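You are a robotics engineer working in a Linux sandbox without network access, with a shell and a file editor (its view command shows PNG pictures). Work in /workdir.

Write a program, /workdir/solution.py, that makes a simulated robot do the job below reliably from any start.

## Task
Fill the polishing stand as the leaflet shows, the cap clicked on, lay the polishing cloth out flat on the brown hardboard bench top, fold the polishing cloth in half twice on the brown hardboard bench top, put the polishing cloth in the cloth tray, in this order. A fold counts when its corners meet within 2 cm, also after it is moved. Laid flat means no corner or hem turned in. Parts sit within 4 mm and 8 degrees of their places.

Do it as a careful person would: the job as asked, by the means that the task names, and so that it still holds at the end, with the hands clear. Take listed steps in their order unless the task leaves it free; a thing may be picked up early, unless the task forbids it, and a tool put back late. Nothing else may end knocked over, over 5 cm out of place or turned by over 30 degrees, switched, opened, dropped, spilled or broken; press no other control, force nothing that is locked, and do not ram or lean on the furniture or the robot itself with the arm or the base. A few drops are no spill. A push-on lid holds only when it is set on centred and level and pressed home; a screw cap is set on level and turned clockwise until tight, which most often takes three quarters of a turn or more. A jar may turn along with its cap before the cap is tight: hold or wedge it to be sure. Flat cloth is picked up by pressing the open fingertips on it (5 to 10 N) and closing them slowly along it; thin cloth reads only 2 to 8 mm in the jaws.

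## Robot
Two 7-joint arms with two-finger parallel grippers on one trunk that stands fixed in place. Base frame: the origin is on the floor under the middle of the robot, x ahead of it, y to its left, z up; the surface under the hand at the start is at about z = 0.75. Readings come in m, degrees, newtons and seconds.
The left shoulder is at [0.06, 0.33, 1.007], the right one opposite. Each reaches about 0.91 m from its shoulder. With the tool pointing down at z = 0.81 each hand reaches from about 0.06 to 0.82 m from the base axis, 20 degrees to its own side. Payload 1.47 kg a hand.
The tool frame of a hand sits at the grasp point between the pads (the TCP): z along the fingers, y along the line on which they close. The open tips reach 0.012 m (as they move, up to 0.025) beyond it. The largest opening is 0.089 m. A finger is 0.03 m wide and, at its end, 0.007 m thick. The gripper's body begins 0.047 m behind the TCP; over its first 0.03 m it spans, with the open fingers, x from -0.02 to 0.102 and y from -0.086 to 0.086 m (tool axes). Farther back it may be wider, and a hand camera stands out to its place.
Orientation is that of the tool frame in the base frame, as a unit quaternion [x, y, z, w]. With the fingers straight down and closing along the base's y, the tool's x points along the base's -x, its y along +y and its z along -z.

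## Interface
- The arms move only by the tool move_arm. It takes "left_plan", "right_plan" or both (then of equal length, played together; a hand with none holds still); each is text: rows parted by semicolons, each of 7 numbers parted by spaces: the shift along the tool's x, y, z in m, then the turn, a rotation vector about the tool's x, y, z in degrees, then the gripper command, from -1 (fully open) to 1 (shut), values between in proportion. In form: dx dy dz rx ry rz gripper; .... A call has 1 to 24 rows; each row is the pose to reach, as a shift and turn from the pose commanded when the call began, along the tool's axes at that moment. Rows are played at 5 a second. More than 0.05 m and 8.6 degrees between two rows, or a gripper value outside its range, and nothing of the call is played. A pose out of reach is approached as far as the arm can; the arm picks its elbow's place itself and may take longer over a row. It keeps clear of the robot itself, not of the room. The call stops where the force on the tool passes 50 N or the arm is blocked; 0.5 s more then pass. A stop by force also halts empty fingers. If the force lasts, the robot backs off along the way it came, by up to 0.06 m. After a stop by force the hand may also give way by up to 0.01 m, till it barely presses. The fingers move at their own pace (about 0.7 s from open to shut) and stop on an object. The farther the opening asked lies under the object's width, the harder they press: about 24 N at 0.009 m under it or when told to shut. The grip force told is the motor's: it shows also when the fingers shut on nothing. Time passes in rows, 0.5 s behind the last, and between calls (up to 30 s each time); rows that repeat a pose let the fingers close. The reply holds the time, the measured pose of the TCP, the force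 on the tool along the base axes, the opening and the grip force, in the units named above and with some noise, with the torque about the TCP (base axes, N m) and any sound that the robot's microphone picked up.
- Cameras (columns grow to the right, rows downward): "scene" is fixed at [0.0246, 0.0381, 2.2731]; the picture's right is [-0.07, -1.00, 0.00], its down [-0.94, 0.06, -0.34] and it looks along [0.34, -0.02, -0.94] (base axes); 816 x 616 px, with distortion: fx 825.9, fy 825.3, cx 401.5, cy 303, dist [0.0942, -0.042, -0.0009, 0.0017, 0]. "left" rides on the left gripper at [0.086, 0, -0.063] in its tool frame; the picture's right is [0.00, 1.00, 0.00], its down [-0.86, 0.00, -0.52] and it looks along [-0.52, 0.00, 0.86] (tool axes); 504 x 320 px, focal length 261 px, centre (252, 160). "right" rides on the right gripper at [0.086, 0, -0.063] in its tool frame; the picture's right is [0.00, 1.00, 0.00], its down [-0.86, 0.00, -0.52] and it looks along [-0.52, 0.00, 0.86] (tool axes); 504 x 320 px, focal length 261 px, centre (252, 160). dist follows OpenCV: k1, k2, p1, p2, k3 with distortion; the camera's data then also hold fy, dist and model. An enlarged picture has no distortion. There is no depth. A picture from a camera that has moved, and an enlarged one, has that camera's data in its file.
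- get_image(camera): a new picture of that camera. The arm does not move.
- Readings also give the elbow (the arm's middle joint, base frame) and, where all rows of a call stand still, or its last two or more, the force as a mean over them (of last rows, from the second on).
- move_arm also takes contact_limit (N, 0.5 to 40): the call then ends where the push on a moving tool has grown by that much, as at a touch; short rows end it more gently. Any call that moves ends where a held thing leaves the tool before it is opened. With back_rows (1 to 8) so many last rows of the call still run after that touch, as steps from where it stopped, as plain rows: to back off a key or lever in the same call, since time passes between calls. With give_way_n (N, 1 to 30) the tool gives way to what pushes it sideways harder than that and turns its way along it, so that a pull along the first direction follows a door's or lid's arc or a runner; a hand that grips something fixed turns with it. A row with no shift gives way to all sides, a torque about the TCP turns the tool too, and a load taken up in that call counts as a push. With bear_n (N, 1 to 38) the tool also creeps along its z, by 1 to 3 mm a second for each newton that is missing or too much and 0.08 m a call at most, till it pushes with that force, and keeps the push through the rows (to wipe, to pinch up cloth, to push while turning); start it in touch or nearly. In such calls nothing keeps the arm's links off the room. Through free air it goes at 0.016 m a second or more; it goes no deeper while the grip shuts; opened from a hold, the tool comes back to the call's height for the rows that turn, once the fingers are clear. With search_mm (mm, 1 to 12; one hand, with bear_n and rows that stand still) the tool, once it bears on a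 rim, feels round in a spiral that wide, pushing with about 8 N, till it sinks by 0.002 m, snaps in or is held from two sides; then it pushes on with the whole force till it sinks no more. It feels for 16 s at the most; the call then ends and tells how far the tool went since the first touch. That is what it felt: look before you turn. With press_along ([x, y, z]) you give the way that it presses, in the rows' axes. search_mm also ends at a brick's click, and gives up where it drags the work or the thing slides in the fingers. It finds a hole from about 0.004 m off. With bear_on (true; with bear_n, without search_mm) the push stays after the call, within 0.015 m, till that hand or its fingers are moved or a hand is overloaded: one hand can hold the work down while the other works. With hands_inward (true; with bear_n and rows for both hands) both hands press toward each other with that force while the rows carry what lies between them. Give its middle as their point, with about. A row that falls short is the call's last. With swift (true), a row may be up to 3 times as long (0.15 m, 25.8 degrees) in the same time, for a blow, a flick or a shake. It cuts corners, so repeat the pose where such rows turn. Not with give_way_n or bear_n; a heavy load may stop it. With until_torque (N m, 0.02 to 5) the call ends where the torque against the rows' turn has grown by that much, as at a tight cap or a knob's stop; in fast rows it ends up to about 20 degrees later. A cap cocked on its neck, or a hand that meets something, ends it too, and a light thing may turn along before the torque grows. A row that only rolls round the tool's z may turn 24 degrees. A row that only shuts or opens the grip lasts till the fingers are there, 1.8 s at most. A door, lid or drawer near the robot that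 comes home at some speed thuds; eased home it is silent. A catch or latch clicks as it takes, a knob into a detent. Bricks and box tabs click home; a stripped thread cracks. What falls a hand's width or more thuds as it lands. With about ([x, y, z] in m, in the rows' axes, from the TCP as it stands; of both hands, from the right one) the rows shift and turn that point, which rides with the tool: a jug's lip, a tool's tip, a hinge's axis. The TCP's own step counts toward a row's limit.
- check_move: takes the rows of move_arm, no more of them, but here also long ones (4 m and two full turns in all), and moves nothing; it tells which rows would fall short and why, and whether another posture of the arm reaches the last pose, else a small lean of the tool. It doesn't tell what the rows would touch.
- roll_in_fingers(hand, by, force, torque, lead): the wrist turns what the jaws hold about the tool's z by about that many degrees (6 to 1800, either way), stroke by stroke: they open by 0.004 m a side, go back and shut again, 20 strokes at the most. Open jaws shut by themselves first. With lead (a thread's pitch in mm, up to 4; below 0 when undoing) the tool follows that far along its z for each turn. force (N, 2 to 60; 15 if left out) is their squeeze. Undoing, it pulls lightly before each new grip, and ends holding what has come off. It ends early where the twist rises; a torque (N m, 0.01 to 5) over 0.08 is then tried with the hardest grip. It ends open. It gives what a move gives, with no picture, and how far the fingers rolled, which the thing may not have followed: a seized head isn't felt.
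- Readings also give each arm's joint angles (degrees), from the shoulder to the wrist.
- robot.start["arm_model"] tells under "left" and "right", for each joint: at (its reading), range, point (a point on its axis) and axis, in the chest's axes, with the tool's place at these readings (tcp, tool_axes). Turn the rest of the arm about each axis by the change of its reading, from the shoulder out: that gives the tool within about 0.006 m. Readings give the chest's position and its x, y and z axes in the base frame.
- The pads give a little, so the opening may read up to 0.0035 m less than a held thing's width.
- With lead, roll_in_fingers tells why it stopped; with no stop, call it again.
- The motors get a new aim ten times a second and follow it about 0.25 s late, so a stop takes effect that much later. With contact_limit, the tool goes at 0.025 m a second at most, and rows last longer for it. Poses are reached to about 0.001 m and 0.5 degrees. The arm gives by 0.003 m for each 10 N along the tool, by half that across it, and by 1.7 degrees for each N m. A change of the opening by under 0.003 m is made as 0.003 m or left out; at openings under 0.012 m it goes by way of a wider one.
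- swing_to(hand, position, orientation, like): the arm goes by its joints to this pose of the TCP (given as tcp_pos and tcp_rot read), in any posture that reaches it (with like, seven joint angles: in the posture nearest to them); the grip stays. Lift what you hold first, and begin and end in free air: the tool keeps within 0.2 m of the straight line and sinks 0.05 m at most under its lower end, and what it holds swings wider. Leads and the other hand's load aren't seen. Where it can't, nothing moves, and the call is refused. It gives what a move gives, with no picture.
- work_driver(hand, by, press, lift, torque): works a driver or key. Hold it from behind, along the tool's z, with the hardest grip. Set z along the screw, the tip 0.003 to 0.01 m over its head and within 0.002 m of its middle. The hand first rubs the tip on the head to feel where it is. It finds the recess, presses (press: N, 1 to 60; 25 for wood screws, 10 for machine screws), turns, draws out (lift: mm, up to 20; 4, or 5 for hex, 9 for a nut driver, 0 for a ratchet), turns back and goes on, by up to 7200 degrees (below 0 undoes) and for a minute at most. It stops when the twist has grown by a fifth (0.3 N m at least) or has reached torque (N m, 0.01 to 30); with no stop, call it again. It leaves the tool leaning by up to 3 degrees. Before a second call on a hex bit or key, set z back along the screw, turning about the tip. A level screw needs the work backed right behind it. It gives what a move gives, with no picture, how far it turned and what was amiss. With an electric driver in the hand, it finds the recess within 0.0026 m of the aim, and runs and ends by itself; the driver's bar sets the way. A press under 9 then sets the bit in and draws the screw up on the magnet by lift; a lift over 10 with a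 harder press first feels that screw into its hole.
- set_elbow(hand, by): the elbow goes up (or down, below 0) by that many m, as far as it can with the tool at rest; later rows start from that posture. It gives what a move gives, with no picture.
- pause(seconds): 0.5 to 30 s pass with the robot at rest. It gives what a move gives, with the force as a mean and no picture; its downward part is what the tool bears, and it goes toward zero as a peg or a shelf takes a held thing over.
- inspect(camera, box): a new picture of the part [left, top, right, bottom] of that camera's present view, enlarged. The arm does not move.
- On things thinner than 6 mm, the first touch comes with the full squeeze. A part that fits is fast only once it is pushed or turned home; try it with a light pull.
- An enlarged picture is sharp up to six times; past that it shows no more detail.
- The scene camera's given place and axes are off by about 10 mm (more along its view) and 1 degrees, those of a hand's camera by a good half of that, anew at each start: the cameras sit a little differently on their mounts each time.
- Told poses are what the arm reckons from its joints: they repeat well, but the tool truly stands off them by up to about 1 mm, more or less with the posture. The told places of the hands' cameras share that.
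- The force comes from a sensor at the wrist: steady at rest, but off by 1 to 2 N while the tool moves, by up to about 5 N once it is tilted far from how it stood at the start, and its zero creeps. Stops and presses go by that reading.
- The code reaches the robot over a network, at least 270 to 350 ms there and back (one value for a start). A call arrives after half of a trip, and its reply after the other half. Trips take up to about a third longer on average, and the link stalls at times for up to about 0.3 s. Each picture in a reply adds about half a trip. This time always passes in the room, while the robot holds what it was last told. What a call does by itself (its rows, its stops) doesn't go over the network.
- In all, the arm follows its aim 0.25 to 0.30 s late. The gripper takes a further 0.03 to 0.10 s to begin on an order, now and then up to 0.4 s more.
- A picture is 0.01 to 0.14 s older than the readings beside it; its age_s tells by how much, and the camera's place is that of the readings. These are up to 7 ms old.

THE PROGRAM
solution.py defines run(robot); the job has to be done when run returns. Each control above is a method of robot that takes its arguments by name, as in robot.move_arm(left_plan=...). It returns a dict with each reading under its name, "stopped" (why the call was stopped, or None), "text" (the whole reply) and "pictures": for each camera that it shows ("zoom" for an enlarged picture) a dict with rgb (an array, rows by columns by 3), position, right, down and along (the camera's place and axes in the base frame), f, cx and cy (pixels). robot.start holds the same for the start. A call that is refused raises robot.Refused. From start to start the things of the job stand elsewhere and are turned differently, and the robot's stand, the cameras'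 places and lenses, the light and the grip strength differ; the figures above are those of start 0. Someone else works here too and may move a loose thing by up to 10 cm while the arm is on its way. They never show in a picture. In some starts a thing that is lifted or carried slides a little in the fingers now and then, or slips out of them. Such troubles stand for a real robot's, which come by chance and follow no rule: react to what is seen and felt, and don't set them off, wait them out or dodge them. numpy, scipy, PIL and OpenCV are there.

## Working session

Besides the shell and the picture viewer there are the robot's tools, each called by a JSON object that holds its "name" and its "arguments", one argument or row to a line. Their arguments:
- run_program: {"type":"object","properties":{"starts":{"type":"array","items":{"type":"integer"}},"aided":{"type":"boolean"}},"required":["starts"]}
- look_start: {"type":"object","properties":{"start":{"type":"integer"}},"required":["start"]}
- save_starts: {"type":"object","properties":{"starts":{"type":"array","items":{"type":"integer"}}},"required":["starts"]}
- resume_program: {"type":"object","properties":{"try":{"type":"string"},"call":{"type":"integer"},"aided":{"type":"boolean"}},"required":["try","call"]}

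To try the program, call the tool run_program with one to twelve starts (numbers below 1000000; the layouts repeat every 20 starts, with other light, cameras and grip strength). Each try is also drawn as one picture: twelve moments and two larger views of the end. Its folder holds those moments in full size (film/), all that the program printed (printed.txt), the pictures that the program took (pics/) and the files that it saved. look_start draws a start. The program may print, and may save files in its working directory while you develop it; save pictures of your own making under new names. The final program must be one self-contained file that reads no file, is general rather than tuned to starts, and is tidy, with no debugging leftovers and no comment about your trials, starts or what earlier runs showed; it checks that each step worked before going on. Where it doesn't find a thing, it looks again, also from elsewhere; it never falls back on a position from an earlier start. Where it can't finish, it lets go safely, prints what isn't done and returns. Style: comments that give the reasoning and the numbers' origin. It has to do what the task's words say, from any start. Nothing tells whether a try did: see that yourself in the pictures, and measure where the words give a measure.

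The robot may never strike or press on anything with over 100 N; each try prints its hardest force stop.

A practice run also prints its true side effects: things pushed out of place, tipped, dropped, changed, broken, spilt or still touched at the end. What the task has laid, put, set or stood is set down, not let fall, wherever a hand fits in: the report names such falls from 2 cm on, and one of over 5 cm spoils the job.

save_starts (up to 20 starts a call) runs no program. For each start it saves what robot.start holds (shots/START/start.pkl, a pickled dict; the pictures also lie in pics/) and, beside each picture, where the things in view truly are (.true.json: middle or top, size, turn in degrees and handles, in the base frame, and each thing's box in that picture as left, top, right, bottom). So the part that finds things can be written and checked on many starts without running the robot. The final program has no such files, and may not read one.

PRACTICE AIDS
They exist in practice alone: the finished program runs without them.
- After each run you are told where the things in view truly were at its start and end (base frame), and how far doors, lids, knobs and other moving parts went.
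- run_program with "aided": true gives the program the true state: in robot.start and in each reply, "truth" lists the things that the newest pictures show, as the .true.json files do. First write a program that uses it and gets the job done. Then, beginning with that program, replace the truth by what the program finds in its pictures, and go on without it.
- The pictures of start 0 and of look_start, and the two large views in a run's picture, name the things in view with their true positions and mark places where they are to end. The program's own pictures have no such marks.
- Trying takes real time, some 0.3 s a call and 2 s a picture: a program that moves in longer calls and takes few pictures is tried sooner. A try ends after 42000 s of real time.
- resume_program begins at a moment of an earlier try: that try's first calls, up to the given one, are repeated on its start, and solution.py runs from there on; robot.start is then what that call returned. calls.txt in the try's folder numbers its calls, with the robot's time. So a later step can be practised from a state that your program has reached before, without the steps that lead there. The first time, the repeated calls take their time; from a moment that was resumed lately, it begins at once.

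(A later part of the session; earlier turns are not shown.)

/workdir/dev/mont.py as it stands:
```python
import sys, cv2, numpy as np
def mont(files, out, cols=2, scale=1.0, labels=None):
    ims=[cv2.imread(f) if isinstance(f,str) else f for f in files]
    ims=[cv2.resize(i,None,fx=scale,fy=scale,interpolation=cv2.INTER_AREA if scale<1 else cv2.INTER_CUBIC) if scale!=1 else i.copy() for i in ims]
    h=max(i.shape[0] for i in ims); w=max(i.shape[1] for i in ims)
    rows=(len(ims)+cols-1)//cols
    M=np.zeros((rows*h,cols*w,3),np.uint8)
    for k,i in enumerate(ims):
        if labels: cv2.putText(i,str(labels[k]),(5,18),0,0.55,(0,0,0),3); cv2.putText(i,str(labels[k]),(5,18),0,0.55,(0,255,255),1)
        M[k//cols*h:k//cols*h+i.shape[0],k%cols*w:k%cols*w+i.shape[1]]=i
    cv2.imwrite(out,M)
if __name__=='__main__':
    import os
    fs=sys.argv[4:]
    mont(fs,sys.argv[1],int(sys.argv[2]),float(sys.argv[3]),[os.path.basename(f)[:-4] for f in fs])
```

```bash
cd /workdir && cat exp/lib2.py exp/c2.py; cat dev/fake.py dev/load.py
```

```text
def left_of(u): return np.array([-u[1],u[0]])
def spun(u,a): return turn(UP,a)[:2,:2]@u
def hand_points(p,R,w):
    P=[np.stack(np.meshgrid(*[np.linspace(a,b,max(2,int((b-a)/0.015)+1)) for a,b in zip(*box)]),-1).reshape(-1,3) for box in finger_boxes(w)[-2:]+[([-0.045,-0.05,-0.25],[0.05,0.05,-0.047]),([0.05,-0.045,-0.11],[0.105,0.045,-0.047])]]
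    return moved(frame(p,R),np.concatenate(P))
def hands_gap(poses,w=0.04):
    A,B=[hand_points(p,R,w) for p,R in poses]
    return spatial.cKDTree(A).query(B)[0].min()
PARTS=('compound bar','felt wheel','alloy polish','polish cap')
class Base:
    def __init__(s,rig,n):
        s.rig,s.z=rig,0.7502; s.L,s.R=rig.left,rig.right; s.n=0; s.shots=[]; s.tops=[]
        s.L.mount,s.R.mount=np.array(KNOWN[n][0]),np.array(KNOWN[n][1])
        s.stand=np.array(KNOWN[n][2]); s.b=s.stand[:2]+[0.065,-0.335]; s.front=s.b[0]-0.37
        s.site=np.array([s.front+0.185,s.b[1]+(0.045 if n==9 else 0.02)]); s.chart=Chart(s.site-0.4,s.site+0.4,0.001)
        s.obst=np.concatenate([moved(frame(s.stand),STAND.cloud),moved(frame(s.stand+at(RING,0.01)),BOTTLE.cloud)])
    def ready(s):
        rig=s.rig
        rig.swing(s.R,np.array([0.35,-0.35,1.10]),tool(0,0)); rig.swing(s.L,*camera_pose(at(s.site+[0,0.2],s.z+0.40),0,31))
        rig.look(s.L); P=[t for t in REC[-1]['truth'] if t['name'] in PARTS and t['centre'][1]-s.b[1]<0.25]
        for k,t in enumerate(sorted(P,key=lambda t:-t['size'][2])):
            p=at(t['centre'],s.z+t['size'][2]*0.7+0.018); R=tool(wrap(t['yaw'],90))
            rig.travel({s.L:(p+0.05*UP,R,t['size'][0]+0.02)},s.z+0.15); rig.go(s.L,p,step=0.015); rig.set_grip(s.L,0)
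            rig.travel({s.L:(at(s.b+[-0.33+0.05*k,0.60],s.z+0.14),R,None)},s.z+0.18,0.048); rig.set_grip(s.L,0.06)
        log('cleared',len(P),rig.reply['clock'])
    def look(s,tag):
        s.rig.travel({a:(*camera_pose(at(s.site+[-0.01,sg*0.14],s.z+0.40),0,31),OPEN) for a,sg in((s.L,1),(s.R,-1))},0.90,0.048)
        V=[s.rig.look(a) for a in(s.L,s.R)]; REC[-1]['tag']=tag; REC[-1]['site']=s.site
        o=Outline(V,s.chart,s.z); c=[t for q in REC[-2:] for t in q['truth'] if t['name']=='polishing cloth']; s.n+=1
        im=V[-1].sample(V[-1].rgb,s.chart.points(s.z))[...,::-1].copy()
        cv2.polylines(im,[s.chart.pixel(o.points).round().astype(np.int32)],True,(255,0,0),1)
        for k in o.corners: cv2.circle(im,tuple(s.chart.pixel(k.xy).astype(int).tolist()),7,(0,0,255),2 if k.flaw<1.6 else 1)
        C=np.array(c[0]['own_corners']); s.C=C; D=lambda i,j:np.linalg.norm(C[i]-C[j]); s.open=c[0]['lies_open']
        for q in C: cv2.circle(im,tuple(s.chart.pixel(q).astype(int).tolist()),4,(0,160,0),-1)
        log('LOOK',tag,'t=%.0f n=%d'%(s.rig.reply['clock'],s.rig.robot.n),'open',s.open,'top %.0f'%(1000*c[0]['top_z']-750),'area %.2f'%(o.area/0.09),'sides',*['%.0f'%(1000*D(i,(i+1)%4)) for i in range(4)],'diag %.0f %.0f'%(1000*D(0,2),1000*D(1,3)),'flaws',*['%.1f'%k.flaw for k in o.corners if k.flaw<3])
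        cv2.imwrite('top_%02d_%s.png'%(s.n,tag),im[::-1,::-1][180:610,180:620]); dump('rec',REC)
        return o
    def snap(s,arm,tag):
        im=s.rig.robot.inspect(camera=arm.name,box=[162,180,342,315])['pictures']['zoom']['rgb']
        cv2.imwrite('z_%02d_%02d_%s.png'%(s.n,len(s.shots),tag),cv2.resize(np.ascontiguousarray(im[...,::-1]),(360,270),interpolation=cv2.INTER_AREA)); s.shots.append(tag)
    def peek(s,arm,tag):
        s.rig.look(arm); c=[t for t in REC[-1]['truth'] if t['name']=='polishing cloth']
        if c: log('  ',tag,((np.array(c[0]['own_corners'])-arm.tip)*1000).round().astype(int).tolist())
    def move(s,paths,step=0.025,**k):
        r=s.rig.follow({a:[(*a.leaning(t,R),None) for t,R in path] for a,path in paths.items()},step,onward=True,**k)
        if r and 'contact_limit' not in k: log('  move:',r[:70])
        return r
    def hover(s,spots,w):
        """spots {arm:(xy,R)}"""
        rig=s.rig; goals={}
        for a in rig.arms:
            if a in spots: goals[a]=(*a.leaning(at(spots[a][0],s.z+0.075),spots[a][1],w),w)
            else: goals[a]=(at(s.site+[-0.06,0.33 if a is s.L else -0.33],1.02),tool(0),OPEN)
        idle=[a for a in rig.arms if a not in spots]
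        if idle: rig.travel({idle[0]:goals.pop(idle[0])},0.9,0.048)
        r=rig.travel(goals,s.z+0.14,0.048)
        if r: log('  hover',r[:80])
        return r
    def land(s,spots,w,F):
        rig=s.rig
        rig.follow({a:[(*a.leaning(at(xy,s.z+0.016),R,w),None)] for a,(xy,R) in spots.items()},0.011,onward=True)
        rig.play({a:[(a.p,a.R,a.grip)]*6 for a in spots},onward=True,bear_n=F)
    def pinch(s,spots,w,F=7):
        rig=s.rig; a0=list(spots)[-1]
        if s.hover(spots,w): return False
        s.land(spots,w,F); h={a:a.tip[2]-s.z for a in spots}; s.snap(a0,'press')
        rig.play({a:[(a.p,a.R,x) for x in np.linspace(a.grip,0,7)[1:]] for a in spots},onward=True,bear_n=F)
        log('  pinch',' '.join('%s h %.1f F %.0f w %.1f lean %.0f'%(a.name[0],h[a]*1000,a.force[2],a.width*1000,np.degrees(np.arccos(-a.R[2,2]))) for a in spots)); s.snap(a0,'shut')
        return all(a.width>0.0012 for a in spots)
    def drop(s,arms):
        s.rig.play({a:[(a.p+0.004*UP,a.R,0.04)]*2 for a in arms},onward=True); s.rig.follow({a:[(a.p+0.06*UP,None,None)] for a in arms},0.02,onward=True)
    def stretch(s,most):
        rig,L,R=s.rig,s.L,s.R; u=unit(at(L.p-R.p,0))
        for k in range(4):
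            gap=np.linalg.norm(L.tip-R.tip)
            if gap>most-0.002 or (R.force-L.force)@u>2.5: break
            rig.follow({L:[(L.p+(most-gap)/2*u,None,None)],R:[(R.p-(most-gap)/2*u,None,None)]},0.004,onward=True,contact_limit=1.5)
        gap=np.linalg.norm(L.tip-R.tip)
        log('  taut at %.0f'%(1000*gap),'pull %.1f'%((R.force-L.force)@u/2),'w',L.width,R.width)
        return gap-0.001*max(0,(R.force-L.force)@u/2)
    def release(s,arms,d,mode,w=0.04,h=0.005):
        rig=s.rig; d=at(d,0); a0=arms[-1]; s.snap(a0,'laid')
        if mode=='press':
            rig.play({a:[(a.p,a.R,0)]*4 for a in arms},onward=True,bear_n=3)
            rig.play({a:[(a.p+d*x/2,a.R,x) for x in np.linspace(0,w,7)[1:]] for a in arms},onward=True,bear_n=3); s.snap(a0,'open')
        else:
            rig.play({a:[(a.p+d*x/2,a.R,x) for x in np.linspace(0,w,5)[1:]] for a in arms},onward=True); s.snap(a0,'open')
            if mode=='sweep': rig.follow({a:[(at(a.p+d*0.012,a.p[2]+s.z+h-a.tip[2]),None,None),(at(a.p+d*0.05,a.p[2]+s.z+h-a.tip[2]),None,None)] for a in arms},0.012,onward=True)
        rig.follow({a:[(a.p-0.03*a.R[:,2],None,None),(a.p-0.03*a.R[:,2]+0.04*UP,None,None)] for a in arms},0.015,onward=True)
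class Cloth(Base):
    def spread(s,o,style,rel,flip):
        L,R=s.L,s.R; K=o.corners; opts=[]; w={'edge':0.036,'on':0.036,'diag':0.04}[style]
        for i,j in itertools.permutations(range(len(K)),2):
            a,b=K[i],K[j]; d=np.linalg.norm(a.xy-b.xy)
            if not 0.09<d<0.33 or (o.middle-a.xy)@left_of(b.xy-a.xy)<0: continue
            da,db=[np.linalg.norm(s.C[:,:2]-k.xy,axis=1) for k in (a,b)]
            cost=a.flaw+b.flaw+min(da.min(),0.04)*200+min(db.min(),0.04)*200+12*((da.argmin()-db.argmin())%2==0)
            P=[]
            for k,sg in((a,-1),(b,1)):
                e,dd=spun(k.inward,45*sg),spun(k.inward,-45*sg)
                xy=k.xy+{'edge':0.019*e+(w/2-0.004)*dd,'on':0.019*e+(w/2+0.006)*dd,'diag':(w/2+0.008)*k.inward}[style]
                P.append((xy,heading(e),0 if style!='diag' else 45*sg))
            for order in((L,R),(R,L)):
                line=wrap(heading((b.xy-a.xy)*(1 if order[0] is L else -1))+90)
                if abs(line)>115: continue
                for fa,fb,ta,tb in itertools.product((0,180),(0,180),(0,30,-30),(0,30,-30)):
                    sp={arm:(xy,e+off+f+t,(-90 if arm is L else 90)+off+f+t) for arm,(xy,e,off),f,t in zip(order,P,(fa,fb),(ta,tb))}
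                    opts.append((cost+abs(line)/100+(abs(ta)+abs(tb))/20+0.7*((order[0] is R)!=flip)+sum(abs(arm.twist(at(v[0],0),tool(v[1])))/500 for arm,v in sp.items()),sp,line,order[0] is R))
        x0,yc,z=s.site[0]-0.135,s.site[1],s.z; sg={L:1,R:-1}
        def way(sp,line,t):
            m0=(sp[L][0]+sp[R][0])/2; half=np.linalg.norm(sp[L][0]-sp[R][0])/2; ang=wrap(heading(sp[L][0]-sp[R][0])-90)
            m=m0+t*(np.array([x0+0.27,yc])-m0)
            return {a:(at(m+sg[a]*(half+t*t*max(0,0.075-half))*direction(90+ang*(1-t)),z+0.08+0.25*min(1,1.5*t)),tool(sp[a][1]+t*wrap(sp[a][2]-sp[a][1]))) for a in(L,R)}
        for cost,sp,line,flipped in sorted(opts,key=lambda x:x[0])[:400]:
            W=[way(sp,line,t) for t in(0,0.33,0.66,1)]
            if any(abs(a.twist(*q[a]))>150 for q in W for a in(L,R)) or any(abs(a.twist(at([x0,yc+sg[a]*0.13],z),tool(sp[a][2])))>152 for a in (L,R)): continue
            if any(np.linalg.norm(v[0]-a.shoulder)>0.725 or clearance(hand_boxes(w),at(v[0],z+0.022),tool(v[1]),s.obst)<0.008 for a,v in sp.items()): continue
            if all(hands_gap(q.values())>0.025 for q in W): break
        else: log('  no pair'); return False
        log('  pair cost %.1f line %.0f flip %d'%(cost,line,flipped),'ends',[round(wrap(sp[a][2])) for a in(L,R)],'miss',[int(1000*np.linalg.norm(s.C[:,:2]-sp[a][0],axis=1).min()) for a in(L,R)])
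        if not s.pinch({a:(sp[a][0],tool(sp[a][1])) for a in(L,R)},w): s.drop([L,R]); return True
        s.move({a:[way(sp,line,t)[a] for t in np.linspace(0,1,7)] for a in(L,R)},0.03)
        half=s.stretch(0.285)/2; s.snap(R,'hang')
        s.move({a:[(np.array([x0+x,yc+sg[a]*half,z+h]),tool(sp[a][2])) for x,h in((0.335,0.325),(0.335,0.305),(0.27,0.265),(0.17,0.17),(0.05,0.05),(0.0,0.02),(0,0.007))] for a in(L,R)},0.03)
        log('  laid w',L.width,R.width)
        s.release([L,R],np.array([-1.0,0]),rel); return True
    def square(s):
        C=s.C[:,:2]; m=C.mean(0); o=np.argsort([heading(c-m) for c in C]); C=C[o]
        a=heading(sum(spun(c-m,-90*k) for k,c in enumerate(C)))
        return C,np.array([m+0.3/2**0.5*direction(a+90*k) for k in range(4)])
    def pull(s,k,F):
        C,T=s.square(); L,R=s.L,s.R; i,j=(k,k+2) if C[k][1]>C[k+2][1] else (k+2,k); m=C.mean(0)
        sp={a:(C[q]+0.03*unit(m-C[q]),tool(0)) for a,q in((L,i),(R,j))}
        if s.hover(sp,0.0): return
        s.land(sp,0.0,F); sh={a:at(T[q]-C[q]+0.004*unit(C[q]-m),0) for a,q in((L,i),(R,j))}; n=int(max(np.linalg.norm(v) for v in sh.values())/0.006)+2
        s.rig.play({a:[(a.p+sh[a]*t,a.R,0) for t in np.linspace(0,1,n)[1:]] for a in sp},onward=True,bear_n=F)
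        log('  pull',[(v[:2]*1000).round().tolist() for v in sh.values()],L.force,R.force)
        s.rig.follow({a:[(a.p+0.02*UP,None,None),(a.p+0.07*UP,None,None)] for a in sp},0.015,onward=True)
    def fold(s,sp,d,h,end,rel,w,tilt=0):
        """sp {arm:(xy,yaw)}; d drag direction; end: where the middle of the crease is to end"""
        arms=list(sp); z=s.z; m=np.mean([v[0] for v in sp.values()],0); axis=at(left_of(d),0)
        if not s.pinch({a:(xy,R) for a,(xy,R) in sp.items()},w): s.drop(arms); return False
        s.move({a:[(at(xy,z+h+0.02),R)] for a,(xy,R) in sp.items()},0.015)
        if len(arms)==2: s.stretch(np.linalg.norm(s.L.tip-s.R.tip)+0.012)
        s.peek(arms[-1],'hang'); off={a:a.tip[:2]-np.mean([b.tip[:2] for b in arms],0) for a in arms}
        s.lay({a:(off[a],sp[a][1]) for a in arms},d,h,end,rel,tilt); return True
    def lay(s,sp,d,h,end,rel,tilt=0):
        axis=at(left_of(d),0)
        s.move({a:[(at(end+off-d*x,s.z+y),turn(axis,tilt*t)@R) for x,y,t in((h+0.035,h+0.02,0),(h+0.035,h+0.008,0),(h-0.02,h-0.025,0.2),(0.025,0.035,1),(0,0.014,1))] for a,(off,R) in sp.items()},0.018)
        s.release(list(sp),d,rel,0.03,0.02)
    def scoop(s,o,n,theta,deep,w=0.05):
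        R=s.R; rig=s.rig; c,n,along,across=o.axes(n); v=left_of(n); P=o.points-c; band=np.abs(P@v)<0.02; m=c+n*(P[band]@n).max()
        R0=min((tool(heading(v)),tool(heading(-v))),key=lambda A:abs(R.twist(at(m,0),A))); A=turn(at(v,0),theta)@R0; y=A[:,1]*np.sign(A[:2,1]@n)
        def pose(inside,h,w): return at(m-n*inside,s.z+h+0.007*math.sin(math.radians(theta)))-y*w/2-tip_reach(w)*A[:,2],A,w
        rig.travel({s.L:(at(s.site+[-0.06,0.33],1.02),tool(0),OPEN)},0.9,0.048)
        if theta==0:
            if not s.pinch({R:(m-n*(0.03-0.003),A)},0.06): s.drop([R]); return
        else:
            rig.travel({R:pose(-0.008,0.06,w)},0.88,0.048); rig.go(R,*pose(-0.008,0.008,w),step=0.012); rig.go(R,*pose(-0.008,-0.004,w),step=0.002,contact_limit=2)
            h=R.p[2]-pose(0,0,w)[0][2]+0.0006; s.snap(R,'down')
            rig.follow({R:[pose(-0.008,h,w),pose(deep,h,w)]},0.008,onward=True); s.snap(R,'in')
            rig.play({R:[pose(deep,h,x) for x in np.linspace(w,0.01,7)[1:]]+[(*pose(deep,h,0.008)[:2],0.0)]*2},onward=True); s.snap(R,'shut')
            log('  scoop h %.1f w %.1f'%(h*1000,R.width*1000),R.force)
        t=R.tip; s.move({R:[(at(t-at(n,0)*0.02,s.z+0.06),A),(at(t-at(n,0)*0.06,s.z+0.17),R0)]},0.015); s.peek(R,'carried'); log('  w %.1f'%(R.width*1000))
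        s.lay({R:(np.zeros(2),R0)},n,0.145,s.spine,'air',20)
def run(robot):
    import traceback
    n=start_no(robot); robot=record(robot); rig=Rig(robot); L,R=rig.left,rig.right
    try:
        c=Cloth(rig,n); c.ready(); k=sorted(KNOWN).index(n)
        style=('edge','on','diag')[k%3]; rel=('sweep','press')[k//3%2]; log('VARIANT',k,style,rel)
        o=c.look('heap')
        for it in range(4):
            if not c.spread(o,style,rel,it%2==1): break
            o=c.look('spread%d'%it)
            if c.open>0.8 and all(min(np.linalg.norm(k.xy-q[:2]) for k in o.corners)<0.008 for q in c.C): break
        for it in range(2):
            if c.open<0.7 or c.open>0.97: break
            C,T=c.square(); c.pull(int(np.linalg.norm(C[0]-C[2])>np.linalg.norm(C[1]-C[3])),4); o=c.look('pull%d'%it)
        if c.open>0.84:
            two=k%2==1; X,Y=np.array([1.0,0]),np.array([0,1.0]); r1=('air','sweep')[k//2%2]; log('FOLD two',two,r1)
            m,u,al,ac=o.axes(Y if two else X); v=left_of(u)
            if two:   # ridge along x, the left hand far
                sp={L:(m-v*(ac/2-0.02),tool(heading(-v))),R:(m+v*(ac/2-0.02),tool(heading(-v)))}
                c.fold(sp,-u,0.15,c.site-0.085*Y,r1,0.05)
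            else:
                sp={L:(m+v*(ac/2-0.02),tool(heading(-v))),R:(m-v*(ac/2-0.02),tool(heading(v)))}
                c.fold(sp,-u,0.15,c.site-0.075*X,r1,0.05)
            o=c.look('fold1'); m,u,al,ac=o.axes(X if two else Y); v=left_of(u)
            if two:
                c.spine=c.site-0.04*X; sp={L:(m+v*(ac/2-0.018),tool(heading(v),-8)),R:(m-v*(ac/2-0.018),tool(heading(-v),-8))}
            else:
                c.spine=c.site-0.02*Y; sp={R:(m,tool(heading(-v)))}
            c.fold(sp,-u,0.15,c.spine,r1,0.06); o=c.look('fold2')
            for it in range(2):
                theta,deep=((40,0.02),(25,0.012),(0,0))[(k//4+it)%3]; log('CARRY',theta)
                c.scoop(o,-u,theta,deep); o=c.look('carry%d'%it)
    except Exception:
        log(traceback.format_exc())
    log('end',rig.reply['clock'],time.process_time())
    dump('rec',REC)
"""a kinematic stand-in for the robot that replays the nearest recorded picture: catches plain errors"""
import sys,pickle,os,numpy as np
from scipy.spatial.transform import Rotation as Ro
d=sys.argv[1]; os.chdir('/tmp')
rec=pickle.load(open('/workdir/'+d+'/rec.pkl','rb'))
class Fake:
    class Refused(Exception): pass
    def __init__(s):
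        s.start=pickle.load(open('/workdir/shots/%d/start.pkl'%(int(d.split('start')[1])%20),'rb')); s.s=dict(s.start); s.s.update(stopped=None,text=''); s.z={}
    def move_arm(s,**k):
        for a in('left','right'):
            if a+'_plan' in k:
                rows=np.array([[float(x) for x in r.split()] for r in k[a+'_plan'].split(';')]); prev=np.zeros(7)
                for r in rows:
                    assert np.linalg.norm(r[:3]-prev[:3])<=0.05 and np.degrees((Ro.from_rotvec(np.radians(r[3:6]))*Ro.from_rotvec(np.radians(prev[3:6])).inv()).magnitude())<=8.6 and abs(r[6])<=1,(r,prev); prev=r
                R=Ro.from_quat(s.s[a+'_tcp_rot']); s.s[a+'_tcp_pos']=s.s[a+'_tcp_pos']+R.apply(r[:3]); s.s[a+'_tcp_rot']=(R*Ro.from_rotvec(np.radians(r[3:6]))).as_quat()
                w=(1-r[6])/2*0.089; s.s[a+'_width']=w if w>0.001 else s.s[a+'_width']-0.02 if s.s[a+'_width']>0.041 else max(0.003,s.s[a+'_width'])
        return dict(s.s)
    def swing_to(s,hand,position,orientation,like): s.s[hand+'_tcp_pos']=np.array(position); s.s[hand+'_tcp_rot']=orientation; return dict(s.s)
    def inspect(s,camera,box): return dict(pictures=dict(zoom=dict(rgb=np.zeros((30,40,3),np.uint8))),text='')
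    def pause(s,seconds): return dict(s.s)
    def get_image(s,camera):
        R=Ro.from_quat(s.s[camera+'_tcp_rot']); c=s.s[camera+'_tcp_pos']+R.apply([0.086,0,-0.063]); al=R.apply([-0.52,0,0.86])
        q=min([q for q in rec if q['arm']==camera],key=lambda q:np.linalg.norm(c+0.15*al-q['pic']['position']-0.15*np.array(q['pic']['along']))+0.5*np.linalg.norm(c-q['pic']['position']))
        if len(sys.argv)>3: s.k=getattr(s,'k',0)+1; Q=[x for x in rec if x['arm']=='right'][6:]; q=Q[min(len(Q)-1,s.k//int(sys.argv[3]))] if s.k>1 else q
        return dict(pictures={camera:q['pic']},truth=q['truth'],clock=0,text='')
g={}; exec(compile(open('/workdir/solution.py').read(),'solution.py','exec'),g); g['run'](Fake()); print(open('log.txt').read()[-int(sys.argv[2]):])
import glob,pickle,time,sys,os
sys.path.insert(0,'/workdir/dev')
from mont import mont
for f in sorted(glob.glob('/workdir/src/*.py')): exec(compile(open(f).read(),f,'exec'))
np.set_printoptions(precision=4,suppress=True,linewidth=200)
def things(rec):
    T={}
    for q in rec:
        for t in q['truth']: T[(t['name'],tuple(t.get('centre',t.get('top'))))]=t
    return list(T.values())
```

```bash
cd /workdir && python3 - <<'E'
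import pickle,numpy as np
L=pickle.load(open('dev/layouts.pkl','rb'))
for n,(b,t,c) in sorted(L.items()):
    print(n,np.round(b,2), 'tray',np.round(np.array(t['centre'][:2])-b[:2],3),t['yaw'],'cloth',np.round(np.array(c['centre'][:2])-b[:2],2))
E
ls runs; ls runs/010_start2 | head -50; cat dev/build.py; nproc
```

```text
0 [0.65 0.01] tray [-0.07  -0.383] -126.0 cloth [-0.16  0.03]
1 [0.65 0.01] tray [-0.222 -0.303] -99.0 cloth [-0.11 -0.  ]
2 [0.6  0.06] tray [-0.107 -0.369] -114.0 cloth [-0.19 -0.03]
3 [0.6  0.11] tray [-0.058 -0.323] -96.0 cloth [-0.18  0.03]
4 [0.7  0.06] tray [-0.081 -0.345] -111.0 cloth [-0.14 -0.03]
5 [0.65 0.01] tray [-0.164 -0.294] -73.0 cloth [-0.09 -0.02]
6 [0.7  0.21] tray [-0.079 -0.286] -86.0 cloth [-0.18 -0.02]
7 [0.6  0.21] tray [-0.186 -0.391] -70.0 cloth [-0.13 -0.03]
8 [0.7  0.21] tray [-0.24  -0.281] -92.0 cloth [-0.17  0.03]
9 [0.65 0.16] tray [-0.176 -0.241] -88.0 cloth [-0.19 -0.01]
10 [0.7  0.01] tray [-0.061 -0.384] -101.0 cloth [-0.17 -0.03]
11 [0.7  0.01] tray [-0.137 -0.337] -82.0 cloth [-0.08 -0.01]
12 [0.65 0.11] tray [-0.13  -0.339] -94.0 cloth [-0.17  0.02]
13 [0.6  0.06] tray [-0.135 -0.338] -63.0 cloth [-0.17 -0.03]
15 [0.6  0.01] tray [-0.062 -0.291] -70.0 cloth [-0.11 -0.04]
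16 [0.6  0.16] tray [-0.204 -0.299] -82.0 cloth [-0.12 -0.03]
18 [0.75 0.11] tray [-0.176 -0.364] -95.0 cloth [-0.08  0.02]
19 [0.6  0.06] tray [-0.129 -0.412] -75.0 cloth [-0.16 -0.02]
002_start3
003_start3
004_start13
005_start1
005_start13
005_start18
005_start4
006_start13
006_start19
006_start4
007_start0
007_start1
007_start10
007_start15
007_start17
007_start2
007_start3
007_start5
007_start6
007_start8
008_start0
008_start1
008_start15
008_start17
008_start2
008_start3
008_start4
008_start5
008_start6
008_start7
008_start8
008_start9
009_start0
009_start1
009_start10
009_start11
009_start12
009_start2
009_start4
009_start5
009_start6
009_start7
009_start8
009_start9
010_start0
010_start1
010_start10
010_start11
010_start12
010_start2
010_start4
010_start5
010_start6
010_start7
010_start8
010_start9
calls.txt
film
film.png
log.txt
pics
printed.txt
rec.pkl
solution.py
top_01_heap.png
top_02_spread0.png
top_03_pull0.png
top_04_pull1.png
top_05_fold1.png
top_06_fold2.png
top_07_carry0.png
top_08_carry1.png
z_01_00_press.png
z_01_01_shut.png
z_01_02_hang.png
z_01_03_laid.png
z_01_04_open.png
z_04_05_press.png
z_04_06_shut.png
z_04_07_laid.png
z_04_08_open.png
z_05_09_press.png
z_05_10_shut.png
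z_05_11_laid.png
z_05_12_open.png
z_06_13_down.png
z_06_14_in.png
z_06_15_shut.png
z_06_16_laid.png
z_06_17_open.png
z_07_18_down.png
z_07_19_in.png
z_07_20_shut.png
z_07_21_laid.png
z_07_22_open.png
"""build.py [exp/file.py ...]: join the sources (and an experiment) into solution.py; lines ending in #D are for experiments only"""
import sys,glob,re
parts=[open(f).read().strip('\n') for f in sorted(glob.glob('/workdir/src/*.py'))]
if len(sys.argv)>1:
    parts.append(open('/workdir/dev/debug.py').read())
    parts+= [open(f).read() for f in sys.argv[1:]]
else:
    parts=['\n'.join(l for l in p.split('\n') if not l.rstrip().endswith('#D')) for p in parts]
open('/workdir/solution.py','w').write('\n\n\n'.join(parts).rstrip('\n')+'\n')
compile(open('/workdir/solution.py').read(),'solution.py','exec')
2
```

```bash
cd /workdir && python3 dev/mont.py /tmp/m.png 10 0.42 $(for s in 2 6 7 8 11 5; do ls runs/010_start$s/top_*.png | head -10; n=$(ls runs/010_start$s/top_*.png | head -10| wc -l); for i in $(seq $n 9); do echo runs/010_start2/z_01_00_press.png; done; done) && grep -h "LOOK\|pair\|VARIANT" runs/010_start{2,6,7}/log.txt | cut -c1-170
```

```text
VARIANT 2 diag sweep
LOOK heap t=69 n=29 open 0.34 top 68 area 0.34 sides 107 114 225 245 diag 196 266 flaws 2.6 2.3 2.7 1.3 1.5 1.8 1.0
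  pair cost 3.8 line 35 flip 0 ends [-135, -45] miss [26, 29]
LOOK spread0 t=113 n=48 open 0.96 top 20 area 1.05 sides 307 287 291 309 diag 421 423 flaws 2.1 1.5 0.4 1.3
LOOK pull0 t=128 n=57 open 0.97 top 20 area 1.06 sides 308 296 295 309 diag 429 424 flaws 1.6 1.6 0.4 1.9
LOOK pull1 t=143 n=65 open 0.97 top 20 area 1.07 sides 308 296 296 310 diag 429 426 flaws 1.7 1.6 0.6 1.4
LOOK fold1 t=180 n=83 open 0.51 top 18 area 0.56 sides 310 10 307 13 diag 318 299 flaws 1.5 2.3 0.8 0.2
LOOK fold2 t=220 n=102 open 0.32 top 46 area 0.33 sides 11 136 140 58 diag 147 54 flaws 0.8 2.8 1.8 1.3
LOOK carry0 t=255 n=122 open 0.25 top 65 area 0.25 sides 75 107 146 43 diag 119 118 flaws 2.7 2.9 1.6 1.4 0.9 2.5 1.9
LOOK carry1 t=289 n=141 open 0.31 top 48 area 0.32 sides 93 86 88 125 diag 58 173 flaws 2.5 1.9 1.0
VARIANT 5 diag press
LOOK heap t=47 n=22 open 0.34 top 56 area 0.32 sides 96 90 222 246 diag 154 272 flaws 2.8 1.1
  pair cost 9.1 line -90 flip 0 ends [45, 135] miss [29, 30]
LOOK spread0 t=90 n=40 open 0.67 top 34 area 0.72 sides 240 176 308 299 diag 376 329 flaws 1.1 0.7 3.0 2.1
  pair cost 3.8 line -64 flip 1 ends [135, 45] miss [29, 31]
LOOK spread1 t=114 n=52 open 0.72 top 37 area 0.76 sides 251 175 311 301 diag 381 336 flaws 1.3 1.1
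  pair cost 5.1 line -64 flip 1 ends [135, 45] miss [28, 31]
LOOK spread2 t=135 n=63 open 0.73 top 35 area 0.75 sides 244 174 309 301 diag 369 340 flaws 1.1 0.7 1.6
  pair cost 4.1 line -64 flip 1 ends [135, 45] miss [31, 30]
LOOK spread3 t=156 n=74 open 0.74 top 35 area 0.76 sides 248 174 307 301 diag 370 341 flaws 2.0 0.9 1.4
LOOK pull0 t=173 n=82 open 0.87 top 20 area 0.90 sides 276 258 307 309 diag 379 427 flaws 0.9 0.6 1.2 2.6
LOOK pull1 t=193 n=91 open 0.92 top 21 area 0.96 sides 269 298 313 303 diag 402 428 flaws 1.2 1.1 1.5 2.5
LOOK fold1 t=228 n=108 open 0.51 top 20 area 0.54 sides 313 7 318 6 diag 315 316 flaws 1.0 1.2 1.5 1.3
LOOK fold2 t=266 n=125 open 0.27 top 21 area 0.28 sides 21 4 6 14 diag 20 7 flaws 1.4 1.1 1.5 1.4
LOOK carry0 t=305 n=144 open 0.26 top 26 area 0.28 sides 78 9 11 72 diag 78 19 flaws 1.2 1.0 2.6 1.1
LOOK carry1 t=346 n=162 open 0.27 top 25 area 0.28 sides 46 8 20 28 diag 44 23 flaws 1.2 0.8 1.3 1.2
VARIANT 6 edge sweep
LOOK heap t=54 n=22 open 0.32 top 64 area 0.31 sides 113 98 204 248 diag 176 263 flaws 1.0
  pair cost 8.9 line -86 flip 0 ends [90, 90] miss [28, 22]
LOOK spread0 t=77 n=33 open 0.31 top 63 area 0.30 sides 108 107 198 255 diag 180 266 flaws 2.3 2.9 1.0
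  pair cost 8.5 line -83 flip 0 ends [90, 90] miss [26, 23]
LOOK spread1 t=115 n=52 open 0.34 top 46 area 0.34 sides 221 70 152 179 diag 288 114 flaws 1.2 2.4
  pair cost 16.2 line 55 flip 0 ends [90, -60] miss [22, 25]
LOOK spread2 t=157 n=71 open 0.69 top 39 area 0.77 sides 224 306 211 210 diag 348 318 flaws 2.0 0.7 1.4 3.0
  pair cost 3.2 line 2 flip 1 ends [90, 90] miss [25, 25]
LOOK spread3 t=195 n=90 open 0.97 top 11 area 1.05 sides 314 288 267 278 diag 429 378 flaws 2.4 2.5 1.3 1.9
LOOK pull0 t=210 n=98 open 0.98 top 8 area 1.07 sides 312 306 278 274 diag 433 391 flaws 1.4 2.8 2.4 1.0 1.4
LOOK fold1 t=247 n=117 open 0.52 top 15 area 0.56 sides 4 315 5 310 diag 312 312 flaws 1.3 1.1 1.5 1.0
LOOK fold2 t=282 n=136 open 0.29 top 30 area 0.30 sides 56 17 23 38 diag 41 38 flaws 1.4 1.0 1.4 1.8 2.3
LOOK carry0 t=315 n=155 open 0.28 top 36 area 0.29 sides 68 8 51 34 diag 62 54 flaws 2.3 0.7 2.0 2.0 2.8
LOOK carry1 t=349 n=173 open 0.28 top 45 area 0.29 sides 141 59 33 72 diag 104 85 flaws 2.2 1.3 2.2 1.2
```

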